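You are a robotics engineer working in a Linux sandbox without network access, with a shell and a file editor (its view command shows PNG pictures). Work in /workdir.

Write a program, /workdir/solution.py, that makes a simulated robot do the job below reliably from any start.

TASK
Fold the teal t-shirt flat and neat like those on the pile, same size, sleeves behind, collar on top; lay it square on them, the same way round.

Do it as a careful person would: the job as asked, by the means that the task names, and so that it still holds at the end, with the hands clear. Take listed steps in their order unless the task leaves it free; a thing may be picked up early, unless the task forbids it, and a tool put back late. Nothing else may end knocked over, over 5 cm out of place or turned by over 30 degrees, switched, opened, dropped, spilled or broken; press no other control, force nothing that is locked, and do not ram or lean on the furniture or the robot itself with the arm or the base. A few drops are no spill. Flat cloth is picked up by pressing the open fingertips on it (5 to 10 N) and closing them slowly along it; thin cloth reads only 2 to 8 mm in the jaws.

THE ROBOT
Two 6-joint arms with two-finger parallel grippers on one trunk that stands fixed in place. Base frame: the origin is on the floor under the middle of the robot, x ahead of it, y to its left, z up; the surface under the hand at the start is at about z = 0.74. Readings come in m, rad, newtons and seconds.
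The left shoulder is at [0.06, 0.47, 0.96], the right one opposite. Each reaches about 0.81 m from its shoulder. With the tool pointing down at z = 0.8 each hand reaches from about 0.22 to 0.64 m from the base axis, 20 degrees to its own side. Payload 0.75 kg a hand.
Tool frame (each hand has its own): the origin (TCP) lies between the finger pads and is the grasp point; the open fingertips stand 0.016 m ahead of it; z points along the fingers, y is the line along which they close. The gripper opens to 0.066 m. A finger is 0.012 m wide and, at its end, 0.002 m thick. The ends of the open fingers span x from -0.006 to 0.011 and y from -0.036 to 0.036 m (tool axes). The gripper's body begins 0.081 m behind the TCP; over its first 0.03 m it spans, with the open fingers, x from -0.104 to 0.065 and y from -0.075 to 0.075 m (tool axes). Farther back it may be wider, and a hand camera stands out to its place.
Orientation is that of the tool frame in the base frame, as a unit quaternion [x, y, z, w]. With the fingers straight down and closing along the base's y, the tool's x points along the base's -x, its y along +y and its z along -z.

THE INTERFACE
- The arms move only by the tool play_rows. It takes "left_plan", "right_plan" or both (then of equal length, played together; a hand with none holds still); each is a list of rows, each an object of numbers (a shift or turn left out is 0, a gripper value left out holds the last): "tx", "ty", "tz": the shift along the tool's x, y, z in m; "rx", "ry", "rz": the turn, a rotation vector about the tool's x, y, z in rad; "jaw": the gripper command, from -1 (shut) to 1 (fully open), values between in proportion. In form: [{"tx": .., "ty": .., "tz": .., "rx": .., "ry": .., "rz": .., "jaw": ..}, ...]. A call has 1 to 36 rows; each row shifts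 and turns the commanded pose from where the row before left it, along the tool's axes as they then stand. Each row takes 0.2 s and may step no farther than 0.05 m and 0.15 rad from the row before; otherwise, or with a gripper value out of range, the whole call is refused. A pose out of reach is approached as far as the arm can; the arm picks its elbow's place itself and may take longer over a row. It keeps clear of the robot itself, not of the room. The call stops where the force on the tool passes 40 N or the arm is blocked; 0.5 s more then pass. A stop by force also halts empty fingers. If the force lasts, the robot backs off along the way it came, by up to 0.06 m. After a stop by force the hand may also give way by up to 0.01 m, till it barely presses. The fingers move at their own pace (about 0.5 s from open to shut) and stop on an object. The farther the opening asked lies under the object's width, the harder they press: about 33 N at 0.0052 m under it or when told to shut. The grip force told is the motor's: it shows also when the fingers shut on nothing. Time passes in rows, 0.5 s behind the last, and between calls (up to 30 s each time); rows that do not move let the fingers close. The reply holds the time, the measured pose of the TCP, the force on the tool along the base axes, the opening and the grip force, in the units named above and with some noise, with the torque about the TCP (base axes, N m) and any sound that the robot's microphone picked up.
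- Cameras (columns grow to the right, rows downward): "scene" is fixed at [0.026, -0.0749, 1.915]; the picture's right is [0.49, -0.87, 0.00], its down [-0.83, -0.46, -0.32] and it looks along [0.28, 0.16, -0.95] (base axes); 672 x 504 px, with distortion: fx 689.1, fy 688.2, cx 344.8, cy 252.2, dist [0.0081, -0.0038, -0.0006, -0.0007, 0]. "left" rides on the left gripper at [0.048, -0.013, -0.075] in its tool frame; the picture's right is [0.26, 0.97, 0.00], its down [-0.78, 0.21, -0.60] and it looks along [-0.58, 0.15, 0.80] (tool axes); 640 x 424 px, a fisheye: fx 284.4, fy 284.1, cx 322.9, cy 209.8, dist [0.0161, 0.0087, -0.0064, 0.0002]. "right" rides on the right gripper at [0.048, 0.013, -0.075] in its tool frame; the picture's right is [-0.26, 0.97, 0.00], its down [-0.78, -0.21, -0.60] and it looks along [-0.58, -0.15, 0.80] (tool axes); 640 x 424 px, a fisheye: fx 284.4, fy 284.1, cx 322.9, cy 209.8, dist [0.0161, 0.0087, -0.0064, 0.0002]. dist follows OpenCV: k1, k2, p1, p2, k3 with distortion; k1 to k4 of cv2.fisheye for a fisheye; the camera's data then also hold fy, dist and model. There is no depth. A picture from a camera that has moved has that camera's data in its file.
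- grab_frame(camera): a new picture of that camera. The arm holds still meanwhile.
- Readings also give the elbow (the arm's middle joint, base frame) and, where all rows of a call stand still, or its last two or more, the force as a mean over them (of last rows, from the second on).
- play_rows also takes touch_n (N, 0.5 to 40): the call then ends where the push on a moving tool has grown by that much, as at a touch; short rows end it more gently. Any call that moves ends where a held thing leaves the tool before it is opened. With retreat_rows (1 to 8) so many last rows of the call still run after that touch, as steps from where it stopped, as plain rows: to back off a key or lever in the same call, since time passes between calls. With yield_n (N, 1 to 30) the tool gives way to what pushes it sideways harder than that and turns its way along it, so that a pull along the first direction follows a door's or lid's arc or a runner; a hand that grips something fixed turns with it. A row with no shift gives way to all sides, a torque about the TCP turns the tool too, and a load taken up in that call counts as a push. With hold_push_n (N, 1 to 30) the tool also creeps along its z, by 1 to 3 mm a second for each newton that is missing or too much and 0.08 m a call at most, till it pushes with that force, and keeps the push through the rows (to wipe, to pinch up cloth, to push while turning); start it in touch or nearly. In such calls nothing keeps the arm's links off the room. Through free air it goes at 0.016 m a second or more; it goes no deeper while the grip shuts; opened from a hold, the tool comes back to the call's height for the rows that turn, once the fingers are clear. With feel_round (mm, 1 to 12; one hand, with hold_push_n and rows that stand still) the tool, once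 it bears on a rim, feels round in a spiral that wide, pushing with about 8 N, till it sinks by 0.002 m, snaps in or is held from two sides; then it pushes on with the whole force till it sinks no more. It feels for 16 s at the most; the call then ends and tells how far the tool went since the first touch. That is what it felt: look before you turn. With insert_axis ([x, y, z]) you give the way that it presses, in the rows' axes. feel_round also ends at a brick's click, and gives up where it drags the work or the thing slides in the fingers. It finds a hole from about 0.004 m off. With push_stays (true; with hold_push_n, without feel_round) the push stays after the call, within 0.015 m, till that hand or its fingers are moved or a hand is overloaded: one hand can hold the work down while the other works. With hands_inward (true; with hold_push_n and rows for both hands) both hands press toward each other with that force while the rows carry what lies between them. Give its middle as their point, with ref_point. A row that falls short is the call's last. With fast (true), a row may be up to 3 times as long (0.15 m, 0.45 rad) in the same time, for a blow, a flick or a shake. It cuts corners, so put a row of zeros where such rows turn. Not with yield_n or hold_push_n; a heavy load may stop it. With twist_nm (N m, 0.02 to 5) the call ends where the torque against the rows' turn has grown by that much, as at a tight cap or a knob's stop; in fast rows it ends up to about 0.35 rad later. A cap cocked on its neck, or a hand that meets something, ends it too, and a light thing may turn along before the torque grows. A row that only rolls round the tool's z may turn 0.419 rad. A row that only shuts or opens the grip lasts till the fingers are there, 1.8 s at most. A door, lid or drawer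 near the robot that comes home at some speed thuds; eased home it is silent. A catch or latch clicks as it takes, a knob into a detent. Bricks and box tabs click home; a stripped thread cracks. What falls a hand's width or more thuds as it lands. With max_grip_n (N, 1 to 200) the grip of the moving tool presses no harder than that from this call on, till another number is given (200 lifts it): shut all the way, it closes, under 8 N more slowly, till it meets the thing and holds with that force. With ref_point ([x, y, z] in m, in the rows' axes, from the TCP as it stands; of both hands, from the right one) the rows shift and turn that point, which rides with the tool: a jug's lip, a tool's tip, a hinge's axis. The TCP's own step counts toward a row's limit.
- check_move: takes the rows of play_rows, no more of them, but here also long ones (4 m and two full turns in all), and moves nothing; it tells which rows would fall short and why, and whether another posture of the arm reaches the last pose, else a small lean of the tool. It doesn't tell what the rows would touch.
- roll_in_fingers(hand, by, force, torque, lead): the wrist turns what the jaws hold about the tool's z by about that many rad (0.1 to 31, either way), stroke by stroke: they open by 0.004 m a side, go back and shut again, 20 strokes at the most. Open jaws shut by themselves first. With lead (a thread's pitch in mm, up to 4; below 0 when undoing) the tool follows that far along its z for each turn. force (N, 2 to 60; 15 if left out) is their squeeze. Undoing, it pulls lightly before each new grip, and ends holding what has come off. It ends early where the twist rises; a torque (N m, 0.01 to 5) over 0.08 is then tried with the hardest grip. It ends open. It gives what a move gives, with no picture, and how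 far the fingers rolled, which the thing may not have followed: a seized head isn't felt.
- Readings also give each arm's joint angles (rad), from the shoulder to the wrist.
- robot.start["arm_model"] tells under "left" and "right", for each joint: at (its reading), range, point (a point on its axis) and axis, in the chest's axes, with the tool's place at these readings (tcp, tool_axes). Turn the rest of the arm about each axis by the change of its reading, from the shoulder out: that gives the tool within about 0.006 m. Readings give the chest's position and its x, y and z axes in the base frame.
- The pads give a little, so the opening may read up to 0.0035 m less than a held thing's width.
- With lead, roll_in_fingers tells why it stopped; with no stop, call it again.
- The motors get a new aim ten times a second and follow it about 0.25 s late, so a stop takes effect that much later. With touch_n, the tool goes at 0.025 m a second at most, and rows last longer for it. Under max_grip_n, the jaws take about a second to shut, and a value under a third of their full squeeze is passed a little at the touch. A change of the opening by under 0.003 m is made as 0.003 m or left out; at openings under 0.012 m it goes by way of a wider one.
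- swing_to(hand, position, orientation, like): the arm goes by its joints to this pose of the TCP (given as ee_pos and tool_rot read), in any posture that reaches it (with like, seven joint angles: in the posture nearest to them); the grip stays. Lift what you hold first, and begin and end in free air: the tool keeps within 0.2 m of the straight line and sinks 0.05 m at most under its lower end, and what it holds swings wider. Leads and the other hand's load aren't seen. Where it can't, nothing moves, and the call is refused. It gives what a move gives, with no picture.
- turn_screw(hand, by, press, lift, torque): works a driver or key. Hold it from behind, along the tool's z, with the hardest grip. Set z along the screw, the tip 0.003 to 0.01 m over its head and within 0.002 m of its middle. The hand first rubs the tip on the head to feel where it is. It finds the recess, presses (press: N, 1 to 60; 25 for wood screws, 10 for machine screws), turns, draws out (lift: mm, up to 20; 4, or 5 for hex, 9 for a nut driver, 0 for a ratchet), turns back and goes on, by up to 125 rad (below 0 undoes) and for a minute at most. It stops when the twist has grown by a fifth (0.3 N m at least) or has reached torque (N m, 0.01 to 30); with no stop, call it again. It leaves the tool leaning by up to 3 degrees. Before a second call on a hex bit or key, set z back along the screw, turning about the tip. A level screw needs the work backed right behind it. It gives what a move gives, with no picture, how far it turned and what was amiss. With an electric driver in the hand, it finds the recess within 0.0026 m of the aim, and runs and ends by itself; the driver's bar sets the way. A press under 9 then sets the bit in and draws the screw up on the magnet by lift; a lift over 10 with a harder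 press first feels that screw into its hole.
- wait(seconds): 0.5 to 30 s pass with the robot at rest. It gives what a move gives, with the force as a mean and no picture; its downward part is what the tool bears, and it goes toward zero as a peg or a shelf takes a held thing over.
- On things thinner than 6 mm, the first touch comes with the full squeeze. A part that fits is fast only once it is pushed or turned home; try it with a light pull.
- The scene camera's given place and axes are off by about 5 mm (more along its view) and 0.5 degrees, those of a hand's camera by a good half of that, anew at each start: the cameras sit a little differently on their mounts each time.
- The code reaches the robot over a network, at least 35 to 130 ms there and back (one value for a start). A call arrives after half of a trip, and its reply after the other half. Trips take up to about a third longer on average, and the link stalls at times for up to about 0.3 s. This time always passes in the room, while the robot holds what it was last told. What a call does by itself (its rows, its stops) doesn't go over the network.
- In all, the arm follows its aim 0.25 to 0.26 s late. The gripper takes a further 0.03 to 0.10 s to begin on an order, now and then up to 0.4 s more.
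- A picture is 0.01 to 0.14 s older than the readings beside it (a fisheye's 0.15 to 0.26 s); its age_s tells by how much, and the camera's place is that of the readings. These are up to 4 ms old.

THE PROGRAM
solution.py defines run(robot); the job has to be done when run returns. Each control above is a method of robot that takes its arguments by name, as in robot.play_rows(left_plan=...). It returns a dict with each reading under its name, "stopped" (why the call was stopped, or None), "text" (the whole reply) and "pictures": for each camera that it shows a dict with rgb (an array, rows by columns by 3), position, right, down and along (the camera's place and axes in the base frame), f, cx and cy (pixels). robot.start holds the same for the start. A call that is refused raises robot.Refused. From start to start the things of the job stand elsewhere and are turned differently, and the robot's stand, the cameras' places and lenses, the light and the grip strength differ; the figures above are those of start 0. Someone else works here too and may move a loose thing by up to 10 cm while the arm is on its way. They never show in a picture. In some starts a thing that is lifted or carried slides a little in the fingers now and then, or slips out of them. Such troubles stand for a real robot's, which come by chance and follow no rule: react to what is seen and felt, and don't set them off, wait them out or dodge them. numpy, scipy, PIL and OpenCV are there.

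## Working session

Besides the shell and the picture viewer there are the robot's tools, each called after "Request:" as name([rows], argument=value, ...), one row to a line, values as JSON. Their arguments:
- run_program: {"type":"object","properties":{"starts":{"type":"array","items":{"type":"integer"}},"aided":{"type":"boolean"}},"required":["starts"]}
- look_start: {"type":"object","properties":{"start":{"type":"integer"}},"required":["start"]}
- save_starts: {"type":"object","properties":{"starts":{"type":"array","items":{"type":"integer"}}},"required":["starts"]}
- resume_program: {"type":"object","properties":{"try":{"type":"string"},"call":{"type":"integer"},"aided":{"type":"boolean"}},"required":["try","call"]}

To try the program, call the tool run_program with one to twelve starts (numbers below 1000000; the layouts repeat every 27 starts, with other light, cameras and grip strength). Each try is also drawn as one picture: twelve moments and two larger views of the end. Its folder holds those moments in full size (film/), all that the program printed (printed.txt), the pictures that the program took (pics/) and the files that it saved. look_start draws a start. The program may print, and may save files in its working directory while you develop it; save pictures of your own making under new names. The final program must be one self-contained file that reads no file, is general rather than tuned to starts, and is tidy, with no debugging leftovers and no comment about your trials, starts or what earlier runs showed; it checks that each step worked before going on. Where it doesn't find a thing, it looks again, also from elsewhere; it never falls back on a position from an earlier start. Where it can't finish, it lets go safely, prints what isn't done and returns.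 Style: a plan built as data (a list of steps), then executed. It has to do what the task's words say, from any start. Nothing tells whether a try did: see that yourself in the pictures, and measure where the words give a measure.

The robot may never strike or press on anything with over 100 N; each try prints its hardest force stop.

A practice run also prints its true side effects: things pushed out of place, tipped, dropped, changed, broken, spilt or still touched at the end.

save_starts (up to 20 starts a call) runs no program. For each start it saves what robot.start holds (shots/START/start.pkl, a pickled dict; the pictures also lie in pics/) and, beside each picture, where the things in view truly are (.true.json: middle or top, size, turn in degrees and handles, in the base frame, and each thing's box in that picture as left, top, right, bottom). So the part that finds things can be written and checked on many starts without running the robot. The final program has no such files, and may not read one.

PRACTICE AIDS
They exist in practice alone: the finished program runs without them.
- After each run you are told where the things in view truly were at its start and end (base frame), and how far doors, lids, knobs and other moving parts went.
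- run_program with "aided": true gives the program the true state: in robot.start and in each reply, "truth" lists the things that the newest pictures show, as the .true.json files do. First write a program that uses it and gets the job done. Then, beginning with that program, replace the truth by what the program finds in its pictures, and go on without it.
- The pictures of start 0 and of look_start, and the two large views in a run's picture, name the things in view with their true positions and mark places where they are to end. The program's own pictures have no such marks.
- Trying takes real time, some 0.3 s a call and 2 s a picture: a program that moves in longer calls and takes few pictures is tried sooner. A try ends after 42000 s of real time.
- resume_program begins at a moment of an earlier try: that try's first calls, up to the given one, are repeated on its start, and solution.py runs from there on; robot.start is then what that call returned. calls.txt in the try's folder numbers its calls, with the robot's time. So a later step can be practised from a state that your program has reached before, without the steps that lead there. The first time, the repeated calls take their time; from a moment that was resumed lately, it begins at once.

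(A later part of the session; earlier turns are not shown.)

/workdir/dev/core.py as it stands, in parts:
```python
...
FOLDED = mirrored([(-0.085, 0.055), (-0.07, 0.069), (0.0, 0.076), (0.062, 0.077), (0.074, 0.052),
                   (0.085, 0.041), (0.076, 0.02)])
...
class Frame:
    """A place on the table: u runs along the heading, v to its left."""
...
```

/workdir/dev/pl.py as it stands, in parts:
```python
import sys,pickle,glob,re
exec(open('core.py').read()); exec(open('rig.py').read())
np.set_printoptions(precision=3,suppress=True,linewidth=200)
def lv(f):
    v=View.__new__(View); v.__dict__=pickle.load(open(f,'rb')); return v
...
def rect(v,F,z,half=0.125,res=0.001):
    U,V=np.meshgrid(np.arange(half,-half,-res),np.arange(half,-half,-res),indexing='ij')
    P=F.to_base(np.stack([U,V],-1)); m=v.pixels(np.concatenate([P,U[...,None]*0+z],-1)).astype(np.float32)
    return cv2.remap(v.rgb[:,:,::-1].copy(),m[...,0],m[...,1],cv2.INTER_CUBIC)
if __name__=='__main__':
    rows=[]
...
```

```bash
cd /workdir/runs; for d in 016*; do echo "## $d"; grep -E '^(found|hover|aim|dragged|lifted|way|laid \(|laid N|TROUBLE|pile \(|=====)|^ +\|' $d/log.txt | cut -c1-110 | sed 's/===== /\n=/' | tr '\n' ';' | sed 's/;=/\n=/g; s/  */ /g' | cut -c1-420; echo; done
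```

```text
## 016_start0

=survey 0 {};pile (0.456,-0.299,15.1);
=slide 0 {};hover 231 [0. 0.001 0.001];found (0.296,0.095,-1.1) [300. 300. 300. 300. -10.] 486 495;
=flap1 0 {'next_to_pile': True};hover 172 [0.001 0.005 0.006];aim left [4.2 0.6];aim right [-0.2 0.3];dragged (0.305,-0.040,-0.9) 117 151;found (0.302,-0.035,-3.2) [300. 300. 68. 67. -10.] 398 428;
=flap2 0 {'next_to_pile': False};hover 141 [0.002 0.003 0.003];aim left [1.2 0.4];aim right [2.8 0. ];dragged (0.297,0.022,1.4) 54 128;found (0.295,0.004,2.6) [ 85. 78. 75. 66. -10.] 310 353;
=half 0 {};hover 137 [0.004 0.014 0.024];aim left [3.8 0.4];aim right [ 3.3 -0. ];lifted (0.193,0.006,0.8) 119 153;found (0.189,0.008,0.7) [ 81. 82. 73. 72. 184.] 174 223;
=onpile 0 {};pile (0.456,-0.299,15.1);way -1.5707963267948966 0.4886921905584123;hover 51 [0.002 0.014 0.016];aim right [-0.4 -0. ];laid (array([ 0.006, -0.005]), np.float64(-6.724563504630624));

## 016_start1

=survey 0 {};pile (0.438,-0.396,-30.3);
=slide 0 {};hover 212 [0. 0.001 0.002];found (0.296,0.031,-0.9) [300. 300. 300. 300. -10.] 602 602;
=flap1 0 {'next_to_pile': True};hover 161 [0.003 0.005 0.005];aim left [ 4.3 -0.3];aim right [-1. 2.4];dragged (0.297,-0.037,1.5) 114 166;found (0.295,-0.021,1.6) [300. 300. 85. 71. -10.] 439 486;
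=flap2 0 {'next_to_pile': False};hover 89 [0.004 0.004 0.005];aim left [0.5 0.4];aim right [3.5 0.4];dragged (0.295,0.033,-1.4) 98 151;found (0.293,0.019,3.2) [ 81. 80. 86. 76. -10.] 299 335;
=half 0 {};hover 90 [0.01 0.025 0.032];TROUBLE the shirt is not where it was;found (0.292,0.022,2.2) [ 78. 82. 88. 75. -10.] 292 334;
=half 1 {};hover 92 [0.011 0.027 0.033];TROUBLE the shirt is not where it was;found (0.292,0.022,2.2) [ 77. 82. 89. 75. -10.] 285 331;
=half 2 {};hover 84 [0.011 0.027 0.033];TROUBLE the shirt is not where it was;found (0.292,0.023,2.5) [ 76. 80. 89. 77. -10.] 295 334;

## 016_start14

=survey 0 {};pile (0.510,-0.243,24.0);
=slide 0 {};hover 223 [0.001 0.001 0.001];found (0.304,0.073,1.1) [300. 300. 300. 300. -10.] 494 549;
=flap1 0 {'next_to_pile': True};hover 167 [0.001 0.006 0.008];aim left [ 6.9 -2. ];aim right [0.7 1. ];dragged (0.303,-0.036,-0.4) 132 172;found (0.300,-0.024,-2.6) [300. 300. 75. 73. -10.] 452 516;
=flap2 0 {'next_to_pile': False};hover 131 [0.001 0.004 0.005];aim left [1. 0.3];aim right [3.8 0.4];dragged (0.300,0.017,2.1) 94 154;found (0.301,-0.012,5.4) [ 84. 80. 79. 76. -10.] 292 373;
=half 0 {};hover 126 [0.003 0.021 0.033];aim left [2.2 0.3];aim right [0.8 0.3];lifted (0.188,0.004,-0.0) 100 124;found (0.186,0.000,1.2) [ 81. 93. 81. 79. 185.] 179 279;
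=onpile 0 {'inset': 0.04, 'roll': 12};pile (0.504,-0.247,22.3);way -1.5707963267948966 0.4886921905584123;hover 80 [0.007 0.01 0.014];aim right [4.8 0.1];laid (array([-0.004, 0.007]), np.float64(-8.538089054273508));

## 016_start18

=survey 0 {};pile (0.332,-0.326,8.9);
=slide 0 {};hover 227 [0.001 0.001 0.002];found (0.297,0.004,-0.8) [300. 300. 300. 300. -10.] 531 531;
=flap1 0 {'next_to_pile': True};hover 163 [0.001 0.002 0.002];aim left [-0.6 1.3];aim right [-0.9 1.3];dragged (0.298,-0.040,1.4) 68 123;found (0.298,-0.041,1.3) [300. 300. 74. 65. -10.] 395 427;
=flap2 0 {'next_to_pile': False};hover 126 [0.001 0.002 0.002];aim left [ 0.3 -0.1];aim right [1.5 0.1];dragged (0.295,0.030,0.1) 68 140;found (0.291,0.017,2.1) [ 87. 82. 76. 66. -10.] 260 295;
=half 0 {};hover 136 [0.004 0.021 0.026];aim left [2.3 0.2];aim right [2.6 0.6];lifted (0.188,0.002,1.2) 93 119;found (0.184,-0.007,3.0) [ 85. 88. 74. 75. 194.] 146 208;
=onpile 0 {};pile (0.332,-0.326,8.5);way -1.5707963267948966 0.24434609527920614;hover 97 [0.009 0.043 0.068];TROUBLE the shirt is not where it was;found (0.184,-0.004,2.6) [ 82. 88. 71. 78. 194.] 132 204;
=onpile 1 {};pile (0.332,-0.326,8.6);way -1.5707963267948966 0.24434609527920614;hover 95 [0.008 0.014 0.067];TROUBLE the shirt is not where it was;found (0.184,-0.004,2.5) [ 80. 89. 68. 79. 194.] 133 207;
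=onpile 2 {};pile (0.332,-0.326,8.6);way -1.5707963267948966 0.24434609527920614;hover 101 [0.009 0.047 0.067];TROUBLE the shirt is not where it was;found (0.184,-0.005,2.7) [ 77. 88. 66. 79. 194.] 146 205;

## 016_start21

=survey 0 {};pile (0.467,-0.417,-24.7);
=slide 0 {};hover 231 [0.001 0.001 0.002];found (0.298,0.014,-0.5) [300. 300. 300. 300. -10.] 585 617;
=flap1 0 {'next_to_pile': True};hover 169 [0.001 0.002 0.003];aim left [0.7 2.5];aim right [0.2 0.6];dragged (0.297,-0.039,1.6) 111 147;found (0.293,-0.034,-0.1) [300. 300. 80. 73. -10.] 470 509;
=flap2 0 {'next_to_pile': False};hover 148 [0.001 0.002 0.002];aim left [-0.2 -0. ];aim right [1.2 0.2];dragged (0.295,0.028,0.1) 94 156;found (0.299,0.013,5.0) [ 78. 74. 80. 79. -10.] 286 349;
=half 0 {};hover 134 [0.003 0.023 0.027];aim left [2.2 0.3];aim right [1.4 1.3];lifted (0.186,-0.006,3.0) 125 153;found (0.184,-0.024,5.9) [ 83. 84. 80. 77. 190.] 185 239;
=onpile 0 {'peel': 0.0};pile (0.468,-0.417,-24.8);way -1.5707963267948966 0.6108652381980153;hover 73 [0.005 0.01 0.013];aim right [0. 0.];laid (array([-0.002, 0.003]), np.float64(0.35830917308644333));

## 016_start26

=survey 0 {};pile (0.343,-0.528,-8.8);
=slide 0 {};hover 226 [0.001 0.001 0.002];found (0.301,-0.014,2.6) [300. 300. 300. 300. -10.] 612 613;hover 235 [0.001 0.002 0.002];found (0.302,-0.011,2.0) [300. 300. 300. 300. -10.] 579 612;
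=flap1 0 {'next_to_pile': True};hover 134 [0.001 0.004 0.005];aim left [ 4.2 -0.2];aim right [-0. -0.1];dragged (0.299,-0.036,2.0) 119 174;found (0.299,-0.035,1.7) [300. 300. 70. 78. -10.] 456 486;
=flap2 0 {'next_to_pile': False};hover 145 [0.002 0.003 0.004];aim left [ 1.5 -0.6];aim right [ 2.6 -0.5];dragged (0.295,0.027,0.1) 72 151;found (0.295,-0.002,6.2) [ 79. 78. 73. 77. -10.] 320 359;
=half 0 {};hover 102 [0.005 0.019 0.027];aim left [2.6 0.8];aim right [ 2.6 -0.2];lifted (0.190,0.003,1.2) 125 167;found (0.188,-0.002,1.6) [ 76. 80. 76. 76. 188.] 176 229;
=onpile 0 {'inset': 0.035, 'peel': 0.0};pile (0.343,-0.528,-9.2);way -1.5707963267948966 0.12217304763960307;hover 71 [0.01 0.012 0.013];TROUBLE the shirt is not where it was;found (0.188,-0.000,1.2) [ 72. 82. 78. 76. 188.] 173 224;
=onpile 1 {'inset': 0.035, 'peel': 0.0};pile (0.344,-0.527,-9.2);way -1.5707963267948966 0.12217304763960307;hover 72 [0.01 0.011 0.013];TROUBLE the shirt is not where it was;found (0.188,-0.000,1.2) [ 70. 82. 79. 76. 188.] 178 228;
=onpile 2 {'inset': 0.035, 'peel': 0.0};pile (0.343,-0.527,-9.3);way -1.5707963267948966 0.12217304763960307;hover 72 [0.01 0.011 0.013];TROUBLE the shirt is not where it was;found (0.188,0.001,1.0) [ 67. 83. 80. 76. 189.] 176 227;

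## 016_start3

=survey 0 {};pile (0.393,-0.223,0.4);
=slide 0 {};hover 237 [0.001 0.001 0.002];found (0.298,0.101,-2.0) [300. 300. 300. 300. -10.] 504 571;
=flap1 0 {'next_to_pile': True};hover 168 [0.001 0.003 0.003];aim left [2. 1.5];aim right [-0.4 1.1];dragged (0.292,-0.044,2.6) 113 185;found (0.289,-0.047,1.6) [300. 300. 68. 71. -10.] 414 497;
=flap2 0 {'next_to_pile': False};hover 144 [0.002 0.006 0.006];aim left [ 0.3 -0.5];aim right [5.3 0.9];dragged (0.297,0.031,-0.4) 78 161;found (0.297,0.019,2.1) [ 77. 95. 61. 66. -10.] 321 382;
=half 0 {};hover 77 [0.005 0.016 0.024];aim left [1.9 0.3];aim right [4.2 0.2];lifted (0.188,-0.000,1.5) 104 163;found (0.187,-0.023,7.3) [ 79. 79. 63. 74. 191.] 201 233;
=onpile 0 {'inset': 0.015};pile (0.394,-0.223,0.3);way -1.5707963267948966 0.6108652381980153;hover 99 [0.01 0.031 0.044];TROUBLE the shirt is not where it was;found (0.186,-0.019,6.8) [ 81. 76. 66. 75. 191.] 206 236;
=onpile 1 {'inset': 0.015};pile (0.394,-0.223,0.3);way -1.5707963267948966 0.6108652381980153;hover 103 [0.011 0.031 0.043];TROUBLE the shirt is not where it was;found (0.187,-0.021,7.5) [ 82. 75. 64. 77. 191.] 208 238;
=onpile 2 {'inset': 0.015};pile (0.394,-0.223,0.2);way -1.5707963267948966 0.6108652381980153;hover 101 [0.01 0.031 0.043];TROUBLE the shirt is not where it was;found (0.186,-0.019,6.8) [ 81. 76. 65. 76. 188.] 207 237;

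## 016_start9

=survey 0 {};pile (0.601,-0.266,30.1);
=slide 0 {};hover 249 [0.001 0.001 0.003];found (0.302,0.100,-1.4) [300. 300. 300. 300. -10.] 446 510;
=flap1 0 {'next_to_pile': True};hover 172 [0.002 0.003 0.003];aim left [1.2 2.5];aim right [1.3 0.5];dragged (0.304,-0.038,-0.8) 196 217;found (0.302,-0.038,-1.6) [300. 300. 75. 74. -10.] 417 462;
=flap2 0 {'next_to_pile': False};hover 150 [0.001 0.002 0.002];aim left [0.6 0. ];aim right [ 2. -1.1];dragged (0.296,0.024,1.2) 102 155;found (0.292,0.005,4.3) [ 75. 86. 77. 73. -10.] 237 295;
=half 0 {};hover 135 [0.006 0.023 0.031];aim left [5.1 0.1];aim right [5.2 3.5];lifted (0.189,0.006,1.3) 122 173;found (0.187,-0.002,2.5) [ 73. 77. 82. 73. 187.] 206 239;
=onpile 0 {'inset': 0.035};pile (0.600,-0.266,30.2);way -1.5707963267948966 0.6108652381980153;hover 94 [0.006 0.011 0.062];aim right [1.2 0. ];laid (array([-0.008, 0. ]), np.float64(-0.0928491857757475));
```

```bash
cd /workdir/runs; python3 ../dev/vm.py 6 crop=0.26,0.70,-0.2,0.2 $(for s in 0 1 3 9 14 18 21 26; do ls 016_start$s/v*_flap1_scene.pkl 016_start$s/v*_flap2_scene.pkl; ls 016_start$s/v*_half_scene.pkl 2>/dev/null || ls 016_start$s/v*_flap2_scene.pkl; done)
```

```text
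(no output)
```

View /workdir/pics/m.png

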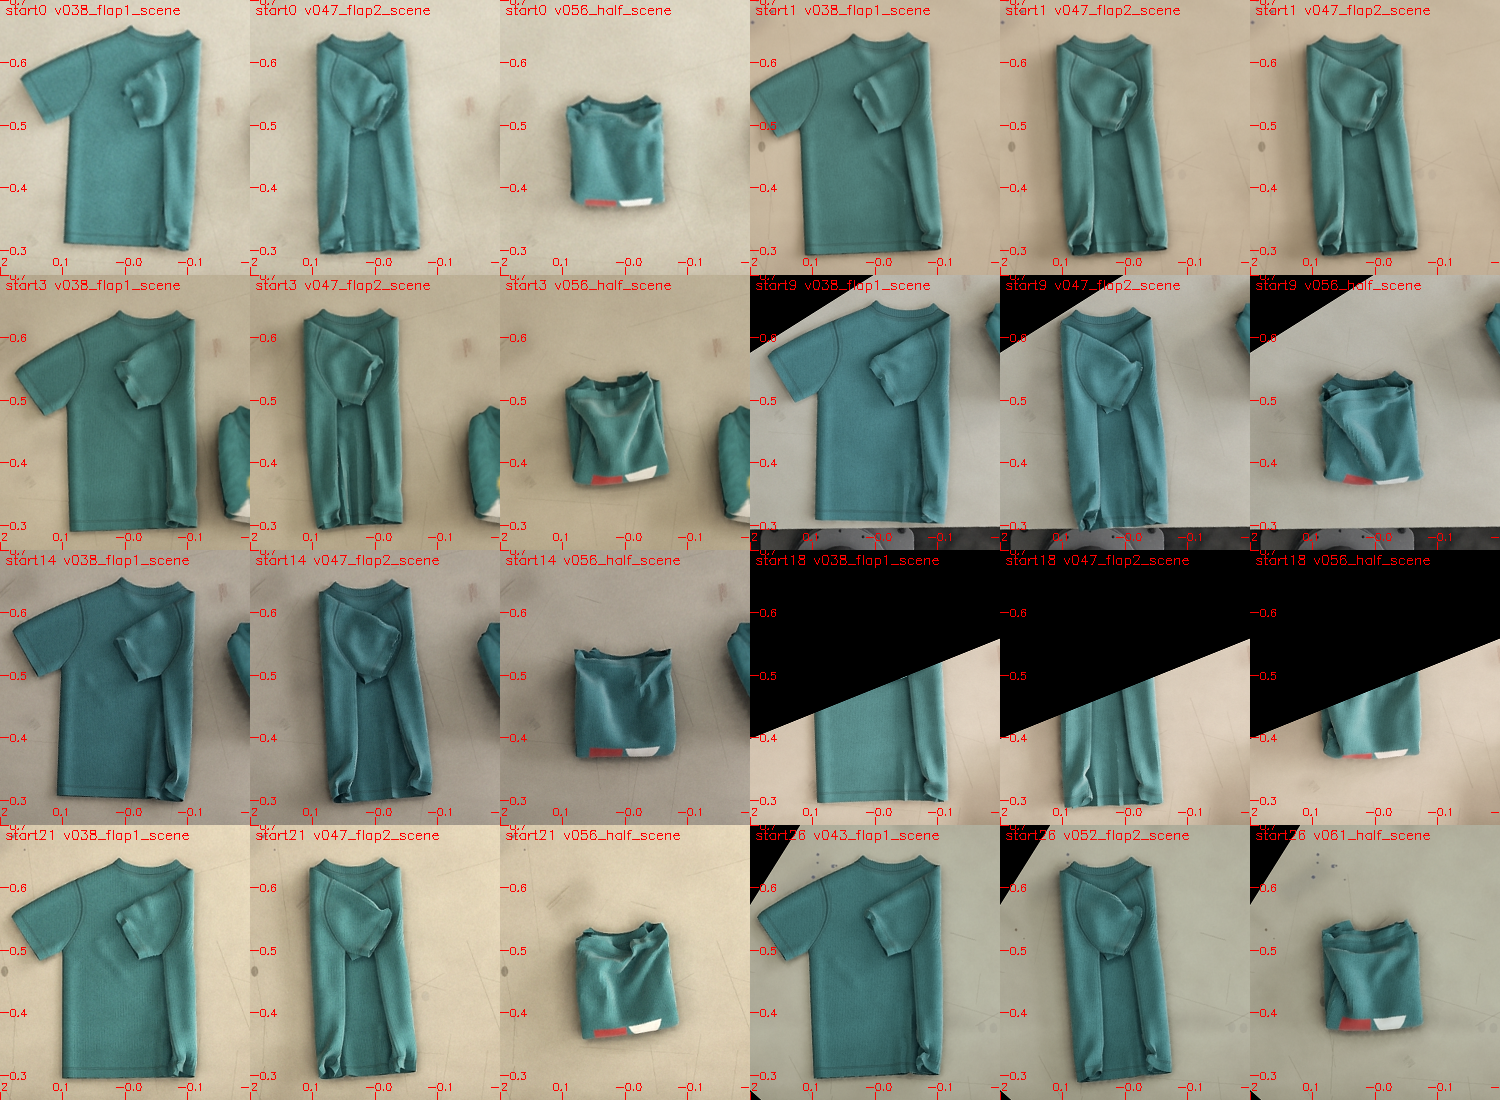

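```bash
cd /workdir/runs; grep -h 'TRUTH onpile' 016_start{0,9,14,21}/log.txt | cut -c1-80; python3 ../dev/vm.py 5 $(for s in 0 9 14 21; do ls 016_start$s/v*_hang_left.pkl | head -1; ls 016_start$s/v*_hang_right.pkl | tail -1; ls 016_start$s/v*_lay_left.pkl; ls 016_start$s/v*_laid_left.pkl; done)
cat > ../dev/endv.py <<'E'
"""endv.py run starts: top views of the end in the pile's frame"""
exec(open('/workdir/dev/pl.py').read().replace("open('core","open('/workdir/dev/core").replace("open('rig","open('/workdir/dev/rig").split("if __name__")[0])
ims=[]
for d in sys.argv[2:]:
    l=[x for x in open(d+'/log.txt') if x.startswith('pile (')]
    if not l: continue
    x,y,a=eval(l[-1][5:]); F=Frame(x,y,np.radians(a))
    for f in sorted(glob.glob(d+'/v*_end_right.pkl'))[-3:][:int(sys.argv[1])]:
        im=rect(lv(f),F,0.795,res=0.000667); P=((0.125-FOLDED[:,::-1])/0.000667).astype(np.int32); cv2.polylines(im,[P],True,(0,0,255),1); cv2.putText(im,d.split('/')[-1],(3,14),0,0.5,(0,0,255)); ims.append(im)
while len(ims)%4: ims.append(ims[0]*0)
cv2.imwrite('/workdir/pics/e.png',np.vstack([np.hstack(ims[i:i+4]) for i in range(0,len(ims),4)]))
E
python3 ../dev/endv.py 2 016_start{0,9,14,21}
```

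```text
   TRUTH onpile {'centre': [0.453, -0.302, 0.798], 'top_z': 0.826, 'own_corners'
   TRUTH onpile {'centre': [0.57, -0.28, 0.797], 'top_z': 0.82, 'own_corners': [
   TRUTH onpile {'centre': [0.488, -0.241, 0.796], 'top_z': 0.839, 'own_corners'
   TRUTH onpile {'centre': [0.444, -0.413, 0.797], 'top_z': 0.83, 'own_corners':
```

View /workdir/pics/m.png

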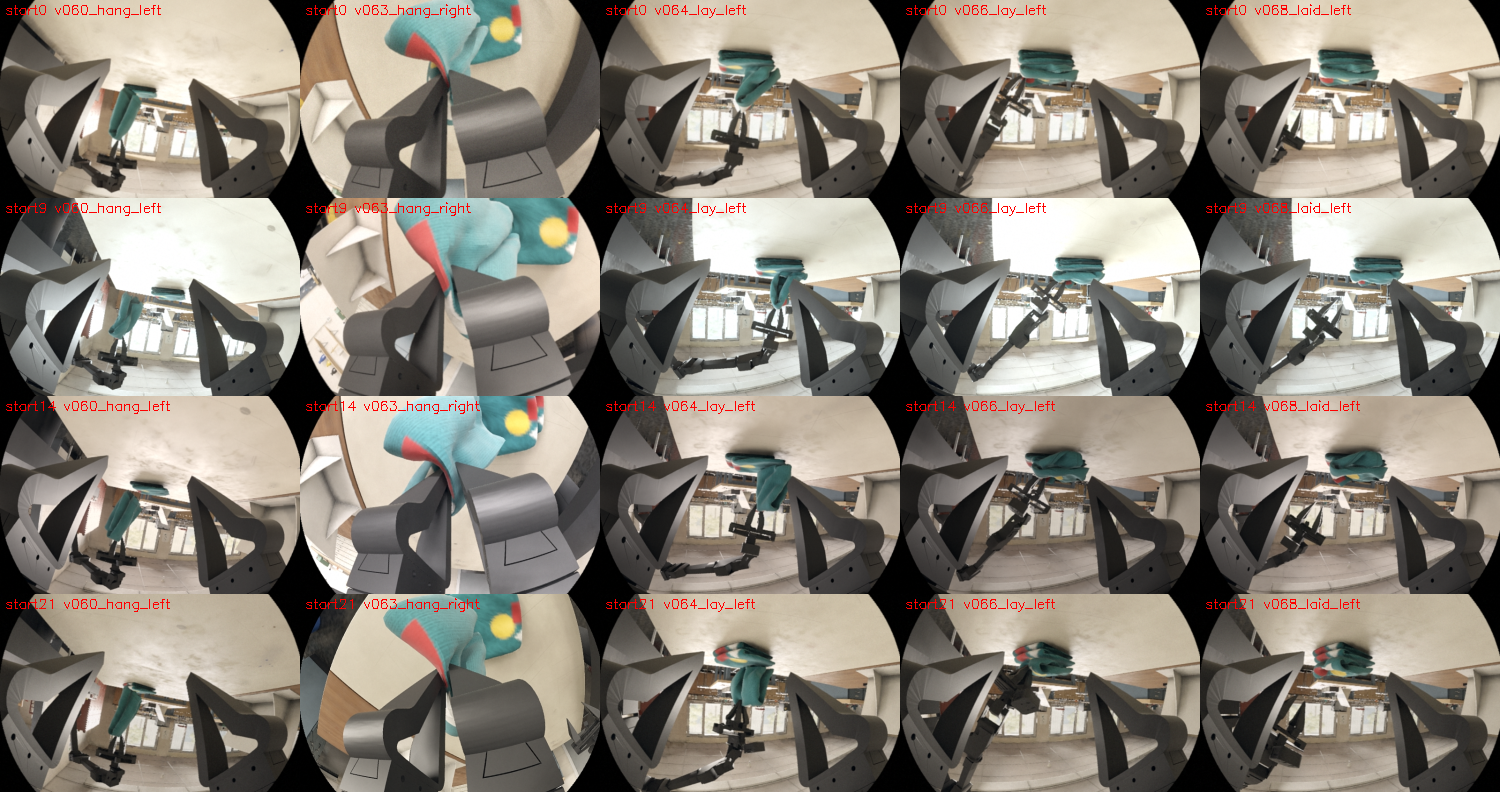

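View /workdir/pics/e.png

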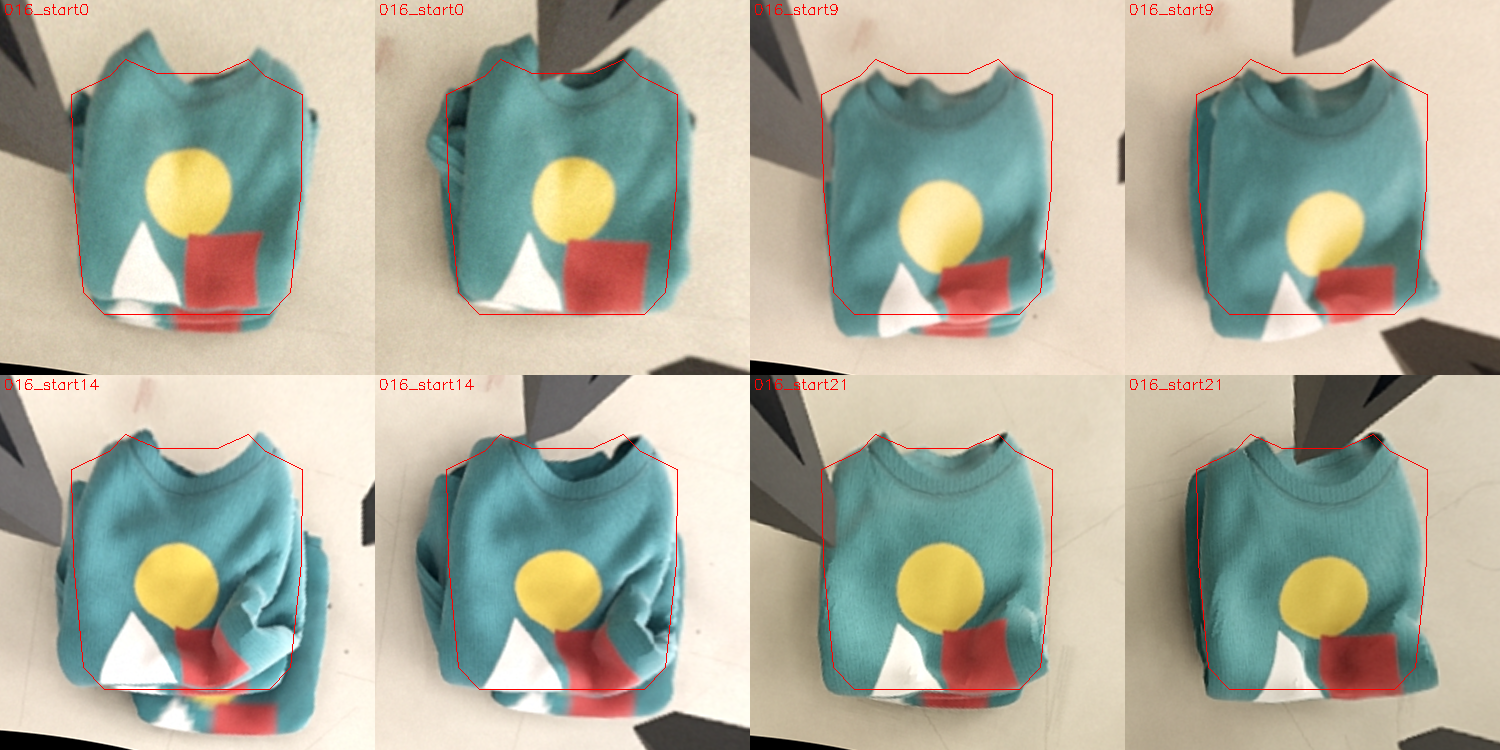

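```bash
cd /workdir/runs; ls 016_start14/v*_scene.pkl | tr '\n' ' '; python3 ../dev/vm.py 5 crop=0.3,0.72,-0.4,0.05 z=0.76 $(ls 016_start14/v*_scene.pkl | sed -n '3,12p'); grep -A22 '===== flap1' 016_start14/log.txt | cut -c1-170
```

```text
016_start14/v001_survey_scene.pkl 016_start14/v018_survey_scene.pkl 016_start14/v023_survey_scene.pkl 016_start14/v028_look_scene.pkl 016_start14/v029_slide_scene.pkl 016_start14/v032_drag_scene.pkl 016_start14/v037_look_scene.pkl 016_start14/v038_flap1_scene.pkl 016_start14/v041_drag_scene.pkl 016_start14/v046_look_scene.pkl 016_start14/v047_flap2_scene.pkl 016_start14/v050_lift_scene.pkl 016_start14/v055_look_scene.pkl 016_start14/v056_half_scene.pkl 016_start14/v072_onpile_scene.pkl ===== flap1 0 {'next_to_pile': True}
over     t=122/241 l xy=[ 0.311 -0.057] h=85.3 a=[-44.   3.   2.] d=[ 3.  -0.1 -1.6] F=[-5.1, 10.7, 0.2] w=66.0 g=0
over     t=122/241 r xy=[ 0.557 -0.136] h=87.1 a=[3. 7. 4.] d=[-0.7  3.   0.9] F=[-7.7, -5.3, -0.2] w=66.0 g=0
hover 167 [0.001 0.006 0.008]
aim left [ 6.9 -2. ]
aim right [0.7 1. ]
over     t=125/246 l xy=[ 0.321 -0.056] h=24.6 a=[-44.   4.   1.] d=[ 3.5  1.  -1.4] F=[0.7, -1.8, 2.0] w=42.0 g=0
over     t=125/246 r xy=[ 0.567 -0.13 ] h=30.2 a=[3. 7. 4.] d=[0.6 4.6 4.5] F=[-6.6, -4.6, 2.9] w=33.8 g=0
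down     t=127/270 l xy=[ 0.322 -0.056] h=3.0 a=[-45.   4.   1.] d=[2.2 1.  1. ] F=[-2.5, 4.0, 15.2] w=41.4 g=0
down     t=127/270 r xy=[ 0.569 -0.13 ] h=1.6 a=[3. 7. 4.] d=[-0.2  3.  -0.4] F=[-7.0, -4.4, 7.9] w=34.0 g=0
down     t=128/285 l xy=[ 0.322 -0.056] h=3.0 a=[-45.   4.   1.] d=[2.2 1.  1. ] F=[-2.4, 4.9, 15.9] w=41.4 g=0
down     t=128/285 r xy=[ 0.569 -0.13 ] h=1.6 a=[3. 7. 4.] d=[-0.2  3.   0. ] F=[-3.5, -2.1, 9.0] w=34.0 g=0
close    t=130/322 l xy=[ 0.328 -0.048] h=2.6 a=[-45.   4.   0.] d=[-4.6 -4.5  1.7] F=[3.5, -11.2, 4.5] w=2.8 g=11
close    t=130/322 r xy=[ 0.571 -0.119] h=1.2 a=[3. 7. 4.] d=[ 1.8 -1.7  0.5] F=[-7.5, -6.9, 10.4] w=2.8 g=6
drag     t=134/378 l xy=[ 0.329 -0.147] h=11.7 a=[-45.  14. -21.] d=[ 3.3  1.5 -2.3] F=[-3.5, 8.7, 1.8] w=2.6 g=11
drag     t=134/378 r xy=[ 0.564 -0.228] h=55.2 a=[2. 6. 4.] d=[-1.9  1.7 -2.8] F=[8.3, 4.0, -2.7] w=2.8 g=6
dragged (0.303,-0.036,-0.4) 132 172
arc      t=141/486 l xy=[ 0.326 -0.094] h=11.0 a=[ 25.  12. -33.] d=[ 2.8 -0.1 -1. ] F=[-0.4, -1.4, 1.7] w=2.8 g=11
arc      t=141/486 r xy=[ 0.561 -0.013] h=10.8 a=[ 2. 19. 18.] d=[-2.3  1.  -1.2] F=[1.4, 0.2, 2.2] w=2.8 g=6
open     t=142/520 r xy=[0.561 0.028] h=15.4 a=[ 2. 26. 24.] d=[-2.5  2.4 -0.6] F=[1.0, 2.1, 1.7] w=21.6 g=0
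open     t=142/520 l xy=[ 0.325 -0.067] h=11.9 a=[ 25.  12. -32.] d=[ 1.4  0.9 -4.1] F=[3.8, -6.1, -5.0] w=22.0 g=0
up       t=144/540 r xy=[ 0.519 -0.012] h=114.3 a=[ 2. 26. 24.] d=[-1.5  1.7 -2.6] F=[6.1, 6.1, -2.3] w=21.6 g=0
up       t=144/540 l xy=[ 0.306 -0.015] h=114.9 a=[ 25.  12. -33.] d=[ 1.3 -1.8 -3. ] F=[3.5, -5.7, -2.8] w=22.2 g=0
```

View /workdir/pics/m.png

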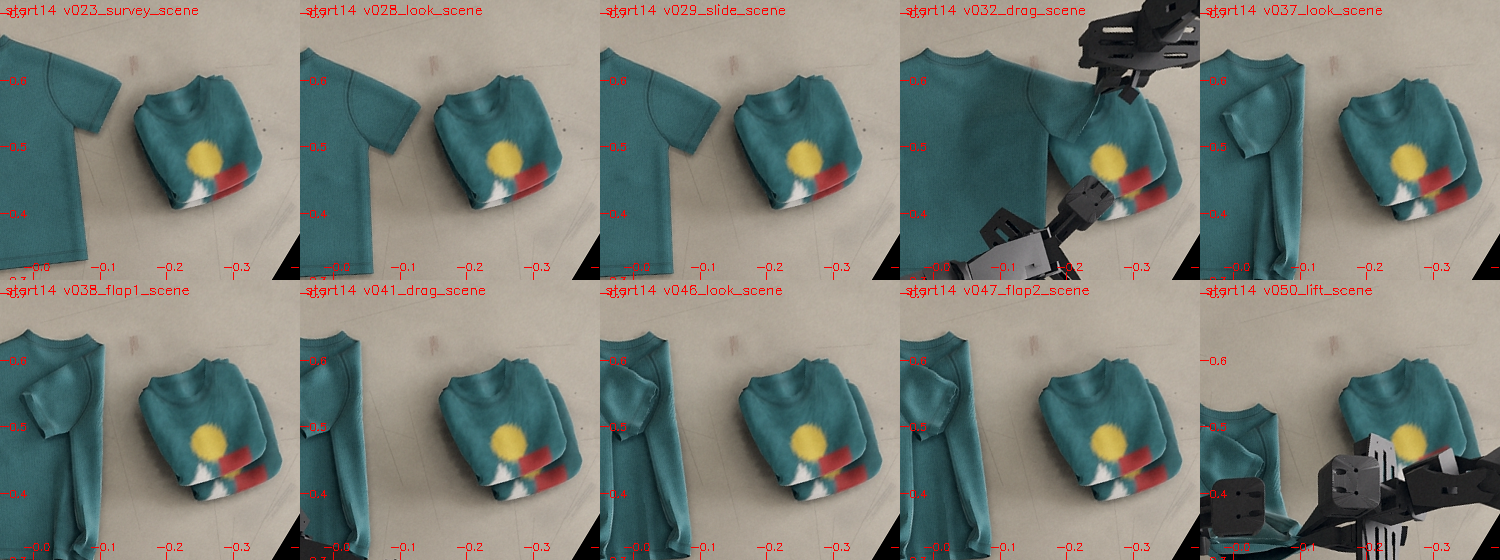

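```bash
cd /workdir/runs; ls 016_start0/ | grep pkl | sed -n '44,58p' | tr '\n' ' '; python3 ../dev/vm.py 4 $(for s in 0 9 21; do ls 016_start$s/v048_over_left.pkl 016_start$s/v049_over_right.pkl 016_start$s/v051_lift_left.pkl 016_start$s/v052_lift_right.pkl; done)
```

```text
v038_flap1_scene.pkl v039_over_left.pkl v040_over_right.pkl v041_drag_scene.pkl v042_drag_left.pkl v043_drag_right.pkl v044_look_left.pkl v045_look_right.pkl v046_look_scene.pkl v047_flap2_scene.pkl v048_over_left.pkl v049_over_right.pkl v050_lift_scene.pkl v051_lift_left.pkl v052_lift_right.pkl 
```

View /workdir/pics/m.png

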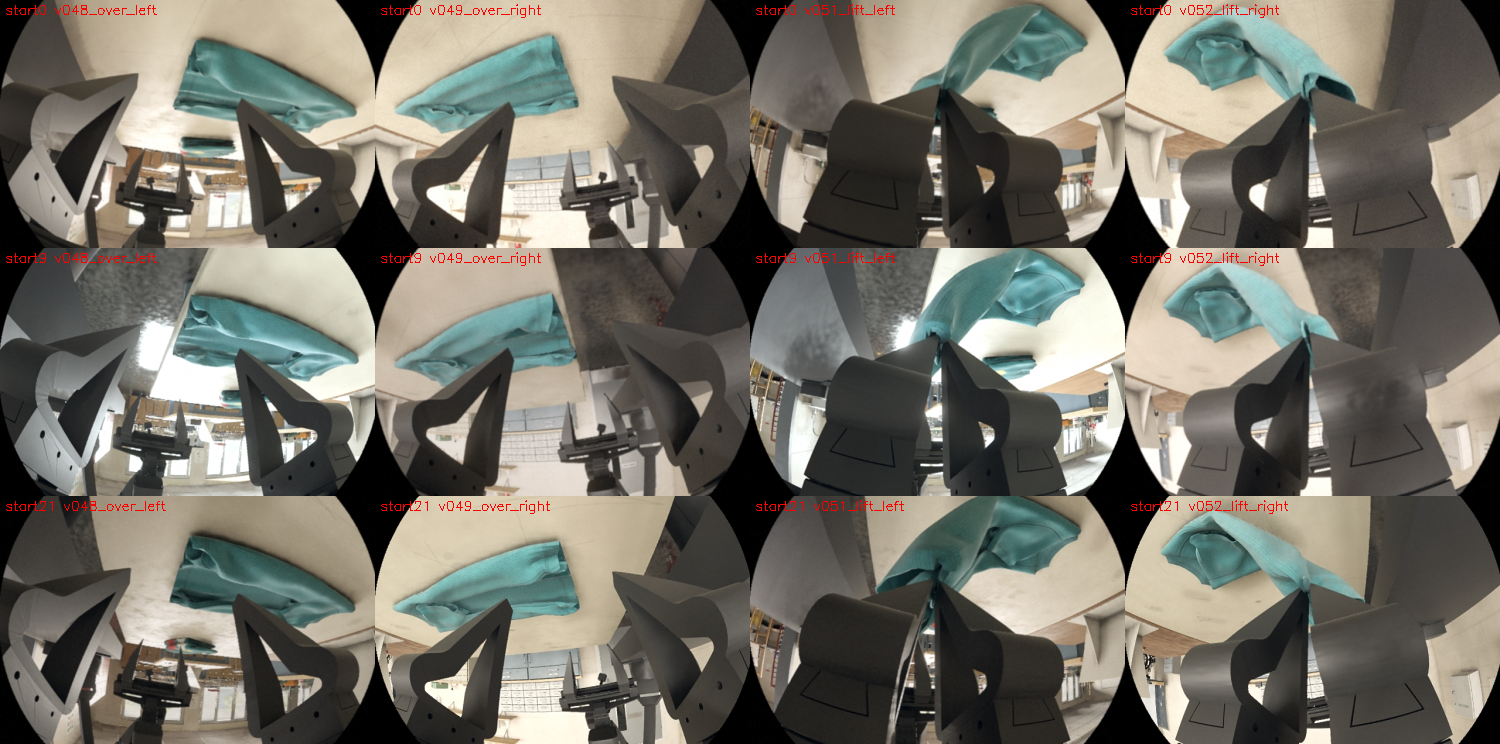

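```bash
cd /workdir/runs; for s in 0 1 3 9 14 18 21 26; do echo -n "$s: "; grep -E '^close' 016_start$s/log.txt | sed -E 's/.*([lr]) xy.*h=([-0-9.]+) .* w=([0-9.]+) g=([0-9]+)/\1 h\2 w\3 g\4/' | tr '\n' '|'; echo; done; grep -A40 '===== half' 016_start21/log.txt | cut -c1-150 | head -34; grep -A60 '===== onpile' 016_start21/log.txt | grep -v -E '^(pile|watch)'| cut -c1-190 | head -24
```

```text
0: l h4.2 w2.8 g16|r h1.3 w2.2 g33|l h2.7 w2.2 g33|r h1.2 w2.4 g33|l h2.0 w4.4 g7|r h2.4 w2.8 g32|r h4.6 w3.2 g33|
1: l h2.0 w2.6 g8|r h3.8 w3.0 g5|l h2.4 w2.9 g6|r h3.5 w3.2 g9|
3: l h0.8 w2.7 g8|r h3.0 w3.0 g8|l h0.4 w2.5 g16|r h2.9 w2.7 g9|l h0.9 w3.7 g8|r h3.4 w3.2 g33|
9: l h-0.4 w2.6 g18|r h2.6 w2.6 g13|l h0.3 w2.2 g33|r h1.4 w2.6 g33|l h1.1 w3.6 g7|r h2.3 w2.4 g8|r h5.7 w8.8 g25|
14: l h2.6 w2.8 g11|r h1.2 w2.8 g6|l h2.7 w3.0 g6|r h1.8 w3.2 g12|l h3.3 w3.8 g33|r h1.7 w4.2 g8|r h5.8 w5.4 g33|
18: l h1.2 w2.6 g13|r h2.1 w2.2 g33|l h1.8 w3.0 g4|r h2.4 w2.6 g33|l h0.9 w3.3 g12|r h3.0 w2.6 g33|
21: l h-0.8 w2.0 g29|r h2.2 w2.2 g32|l h-0.2 w2.6 g12|r h0.1 w3.0 g20|l h1.4 w3.2 g32|r h0.6 w3.2 g8|r h4.4 w6.0 g17|
26: l h1.1 w2.7 g5|r h2.3 w2.7 g8|l h4.0 w2.9 g6|r h1.2 w3.4 g10|l h2.0 w3.8 g7|r h2.3 w3.2 g33|
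===== half 0 {}
over     t=193/925 l xy=[0.289 0.108] h=77.0 a=[-86.   6. -33.] d=[ 0.5 -2.5  2.8] F=[-1.2, 2.1, 1.5] w=65.6 g=0
over     t=193/925 r xy=[ 0.306 -0.086] h=75.0 a=[96. -0. 33.] d=[0.2 0.8 0.9] F=[-2.4, -2.7, 1.1] w=66.0 g=0
hover 134 [0.003 0.023 0.027]
aim left [2.2 0.3]
aim right [1.4 1.3]
over     t=197/931 l xy=[0.296 0.076] h=29.4 a=[-86.   6. -33.] d=[ 0.5 -3.3  3.8] F=[-2.2, 2.5, 0.8] w=35.6 g=0
over     t=197/931 r xy=[ 0.308 -0.053] h=26.0 a=[95.  0. 33.] d=[1.3 0.7 0.4] F=[-2.0, -3.5, 3.0] w=36.0 g=0
down     t=199/969 l xy=[0.299 0.064] h=1.1 a=[-85.   6. -33.] d=[ 0.4 -0.8 -1.9] F=[-0.9, 2.7, 5.0] w=35.8 g=1
down     t=199/969 r xy=[ 0.308 -0.04 ] h=-0.7 a=[95.  0. 33.] d=[ 1.3 -0.8 -3.7] F=[-2.4, -6.5, 11.7] w=36.2 g=1
down     t=200/986 l xy=[0.299 0.064] h=1.1 a=[-85.   6. -33.] d=[ 0.8 -1.4  0. ] F=[-0.5, 3.3, 6.4] w=35.8 g=0
down     t=200/986 r xy=[ 0.309 -0.04 ] h=-0.3 a=[95.  0. 33.] d=[ 1.9 -0.6  0.5] F=[-5.5, -12.7, 20.3] w=36.6 g=2
close    t=202/1030 l xy=[0.311 0.061] h=1.4 a=[-86.   5. -33.] d=[-3.  -5.2  1.3] F=[-4.3, 2.6, 11.0] w=3.2 g=32
close    t=202/1030 r xy=[ 0.32  -0.032] h=0.6 a=[95.  0. 33.] d=[-2.4  5.2  2.3] F=[-5.2, -5.0, 15.2] w=3.2 g=8
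lift     t=205/1106 l xy=[0.291 0.051] h=159.8 a=[-90.   6. -33.] d=[ 0.8 -0.4 -0.2] F=[0.5, -0.7, -3.4] w=3.2 g=32
lift     t=205/1106 r xy=[ 0.289 -0.053] h=157.2 a=[90.  0. 33.] d=[-0.7  0.3 -2.8] F=[-0.1, 0.2, -4.5] w=2.8 g=8
lifted (0.186,-0.006,3.0) 125 153
lay      t=211/1245 l xy=[0.5   0.058] h=27.5 a=[-87.   6. -33.] d=[-0.5 -2.8  2.5] F=[-4.8, 3.1, 1.3] w=3.2 g=32
lay      t=211/1245 r xy=[ 0.505 -0.043] h=23.7 a=[93. -0. 33.] d=[-1.   1.  -1.3] F=[-6.3, -4.3, 2.0] w=3.0 g=8
open     t=213/1277 l xy=[0.536 0.061] h=31.7 a=[-87.   6. -33.] d=[ 0.1 -1.9  2.7] F=[-5.8, 3.1, 0.2] w=26.0 g=0
open     t=213/1277 r xy=[ 0.54  -0.043] h=28.5 a=[93. -0. 33.] d=[-1.   0.1 -0.5] F=[-8.9, -6.3, 1.0] w=25.6 g=0
up       t=214/1297 l xy=[0.526 0.115] h=131.9 a=[-87.   6. -33.] d=[ 0.1 -1.3 -0.9] F=[7.8, -3.7, -1.7] w=26.0 g=0
up       t=214/1297 r xy=[ 0.542 -0.096] h=132.7 a=[93.  0. 33.] d=[ 0.3  1.1 -0. ] F=[8.9, 4.7, -1.5] w=25.6 g=0
look     t=218/1299 l xy=[0.435 0.129] h=222.3 a=[-77.   0.  -0.] d=[ 0.1 -0.3  2.3] F=[-4.9, 5.1, -1.4] w=66.0 g=0
look     t=218/1299 r xy=[ 0.32  -0.436] h=200.0 a=[30.  0.  1.] d=[0.4 3.6 0. ] F=[3.7, 0.5, -0.3] w=66.0 g=0
look     t=222/1304 r xy=[ 0.447 -0.114] h=220.6 a=[83. -0. -0.] d=[-0.9  0.2  0.6] F=[-7.2, -6.9, -1.7] w=66.0 g=0
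look     t=222/1304 l xy=[0.319 0.438] h=198.0 a=[-30.  -0.  -1.] d=[-0.8 -1.6 -2. ] F=[3.8, -0.4, 0.3] w=66.0 g=0
look     t=226/1308 l xy=[0.318 0.439] h=197.9 a=[-30.  -0.  -1.] d=[-2.  -1.5 -2.1] F=[2.9, -0.3, 0.6] w=66.0 g=0
look     t=226/1308 r xy=[ 0.319 -0.438] h=200.1 a=[30. -0.  0.] d=[-0.9  1.6  0.1] F=[4.3, 0.6, 0.4] w=66.0 g=0
found (0.184,-0.024,5.9) [ 83.  84.  80.  77. 190.] 185 239
   TRUTH half {'centre': [0.435, -0.006, 0.753], 'top_z': 0.784, 'own_corners': [[0.535, -0.053, 0.745], [0.518, 0.054, 0.759], [0.454, -0.056, 0.753]
   TRUE FRAME [0.526 0.001] 150.9
SNAP half 225.8
===== onpile 0 {'peel': 0.0}
===== onpile 0 {'peel': 0.0}
   check every row is in reach
way -1.5707963267948966 0.6108652381980153
over     t=239/1323 r xy=[ 0.368 -0.002] h=89.3 a=[-84.   6.   0.] d=[1.7 1.  0.8] F=[-3.5, -5.2, 0.5] w=66.0 g=0
hover 73 [0.005 0.01  0.013]
aim right [0. 0.]
over     t=241/1326 r xy=[ 0.373 -0.003] h=34.2 a=[-84.   6.  -0.] d=[ 0.6 -0.2  0.3] F=[0.6, 0.8, 2.9] w=45.4 g=0
down     t=244/1360 r xy=[ 0.376 -0.   ] h=3.5 a=[-84.   7.   0.] d=[ 1.3  2.1 -0.5] F=[-5.8, -5.7, 10.6] w=45.4 g=0
down     t=244/1372 r xy=[0.377 0.   ] h=3.8 a=[-84.   7.   0.] d=[1.5 2.4 0.3] F=[-4.7, -6.0, 11.0] w=45.4 g=0
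close    t=246/1412 r xy=[0.391 0.005] h=4.4 a=[-83.   6.   0.] d=[-4.4  5.2  3.2] F=[-6.3, -7.4, 18.0] w=6.0 g=17
lift     t=253/1577 r xy=[ 0.4   -0.118] h=225.1 a=[-84.   0.  -0.] d=[-0.3  2.   0.1] F=[6.2, 5.9, -0.2] w=4.4 g=32
turn     t=263/1765 r xy=[ 0.488 -0.339] h=227.3 a=[65.  0.  0.] d=[-1.6 -0.6  2.3] F=[-5.5, -1.5, -2.0] w=4.0 g=32
turn     t=265/1794 r xy=[ 0.531 -0.449] h=224.5 a=[65. -0. -0.] d=[-2.3 -0.9 -0.5] F=[-7.3, 0.4, -2.3] w=4.0 g=33
lay      t=273/1926 r xy=[ 0.468 -0.416] h=158.1 a=[65. 12. -5.] d=[-1.2  2.4  0.4] F=[5.4, 1.5, -0.3] w=4.0 g=32
lay      t=278/2058 r xy=[ 0.418 -0.391] h=54.1 a=[ 64.  32. -15.] d=[0.8 2.9 2. ] F=[0.7, 1.5, 3.3] w=4.0 g=32
open     t=282/2162 r xy=[ 0.391 -0.38 ] h=56.8 a=[ 65.  32. -15.] d=[1.  1.5 0.8] F=[3.4, 1.6, -3.9] w=25.6 g=0
up       t=283/2188 r xy=[ 0.337 -0.356] h=158.7 a=[ 65.  32. -15.] d=[-0.1  1.3  0.7] F=[-1.0, -0.4, -2.6] w=25.6 g=0
end      t=289/2194 r xy=[ 0.412 -0.392] h=239.7 a=[-25.  -0.   0.] d=[-2.2  1.  -0.3] F=[-4.6, -0.8, -2.7] w=63.6 g=0
end      t=289/2194 l xy=[0.319 0.439] h=198.7 a=[-30.  -0.  -1.] d=[-0.7 -0.6 -1.3] F=[0.7, 0.4, -2.4] w=66.0 g=0
end      t=293/2198 r xy=[ 0.47  -0.357] h=239.9 a=[-95.  -0.   0.] d=[-2.7  1.  -0.1] F=[-6.4, -2.0, -1.7] w=63.6 g=0
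end      t=293/2198 l xy=[0.321 0.44 ] h=200.3 a=[-30.   0.  -1.] d=[ 0.7 -0.3  0.3] F=[0.0, 0.6, -2.3] w=66.0 g=0
end      t=299/2203 r xy=[ 0.424 -0.458] h=240.6 a=[45. -0.  1.] d=[-1.4  1.1  0.6] F=[6.3, 1.0, 1.6] w=63.6 g=0
end      t=299/2203 l xy=[0.321 0.44 ] h=201.1 a=[-30.   0.  -1.] d=[ 1.  -0.3  1.1] F=[1.9, 0.5, -2.5] w=66.0 g=0
laid (array([-0.002,  0.003]), np.float64(0.35830917308644333))
```

```bash
cd /workdir/runs; python3 ../dev/vm.py 3 crop=0.27,0.67,-0.13,0.17 z=0.752 016_start21/v044_look_left.pkl:o 016_start21/v053_look_left.pkl:o 016_start9/v053_look_left.pkl:o 012_start48/$(cd 012_start48; ls v*_flap2_scene.pkl) 012_start48/$(cd 012_start48; ls v*_look_left.pkl | tail -1):o 016_start0/v053_look_left.pkl:o
```

```text
(no output)
```

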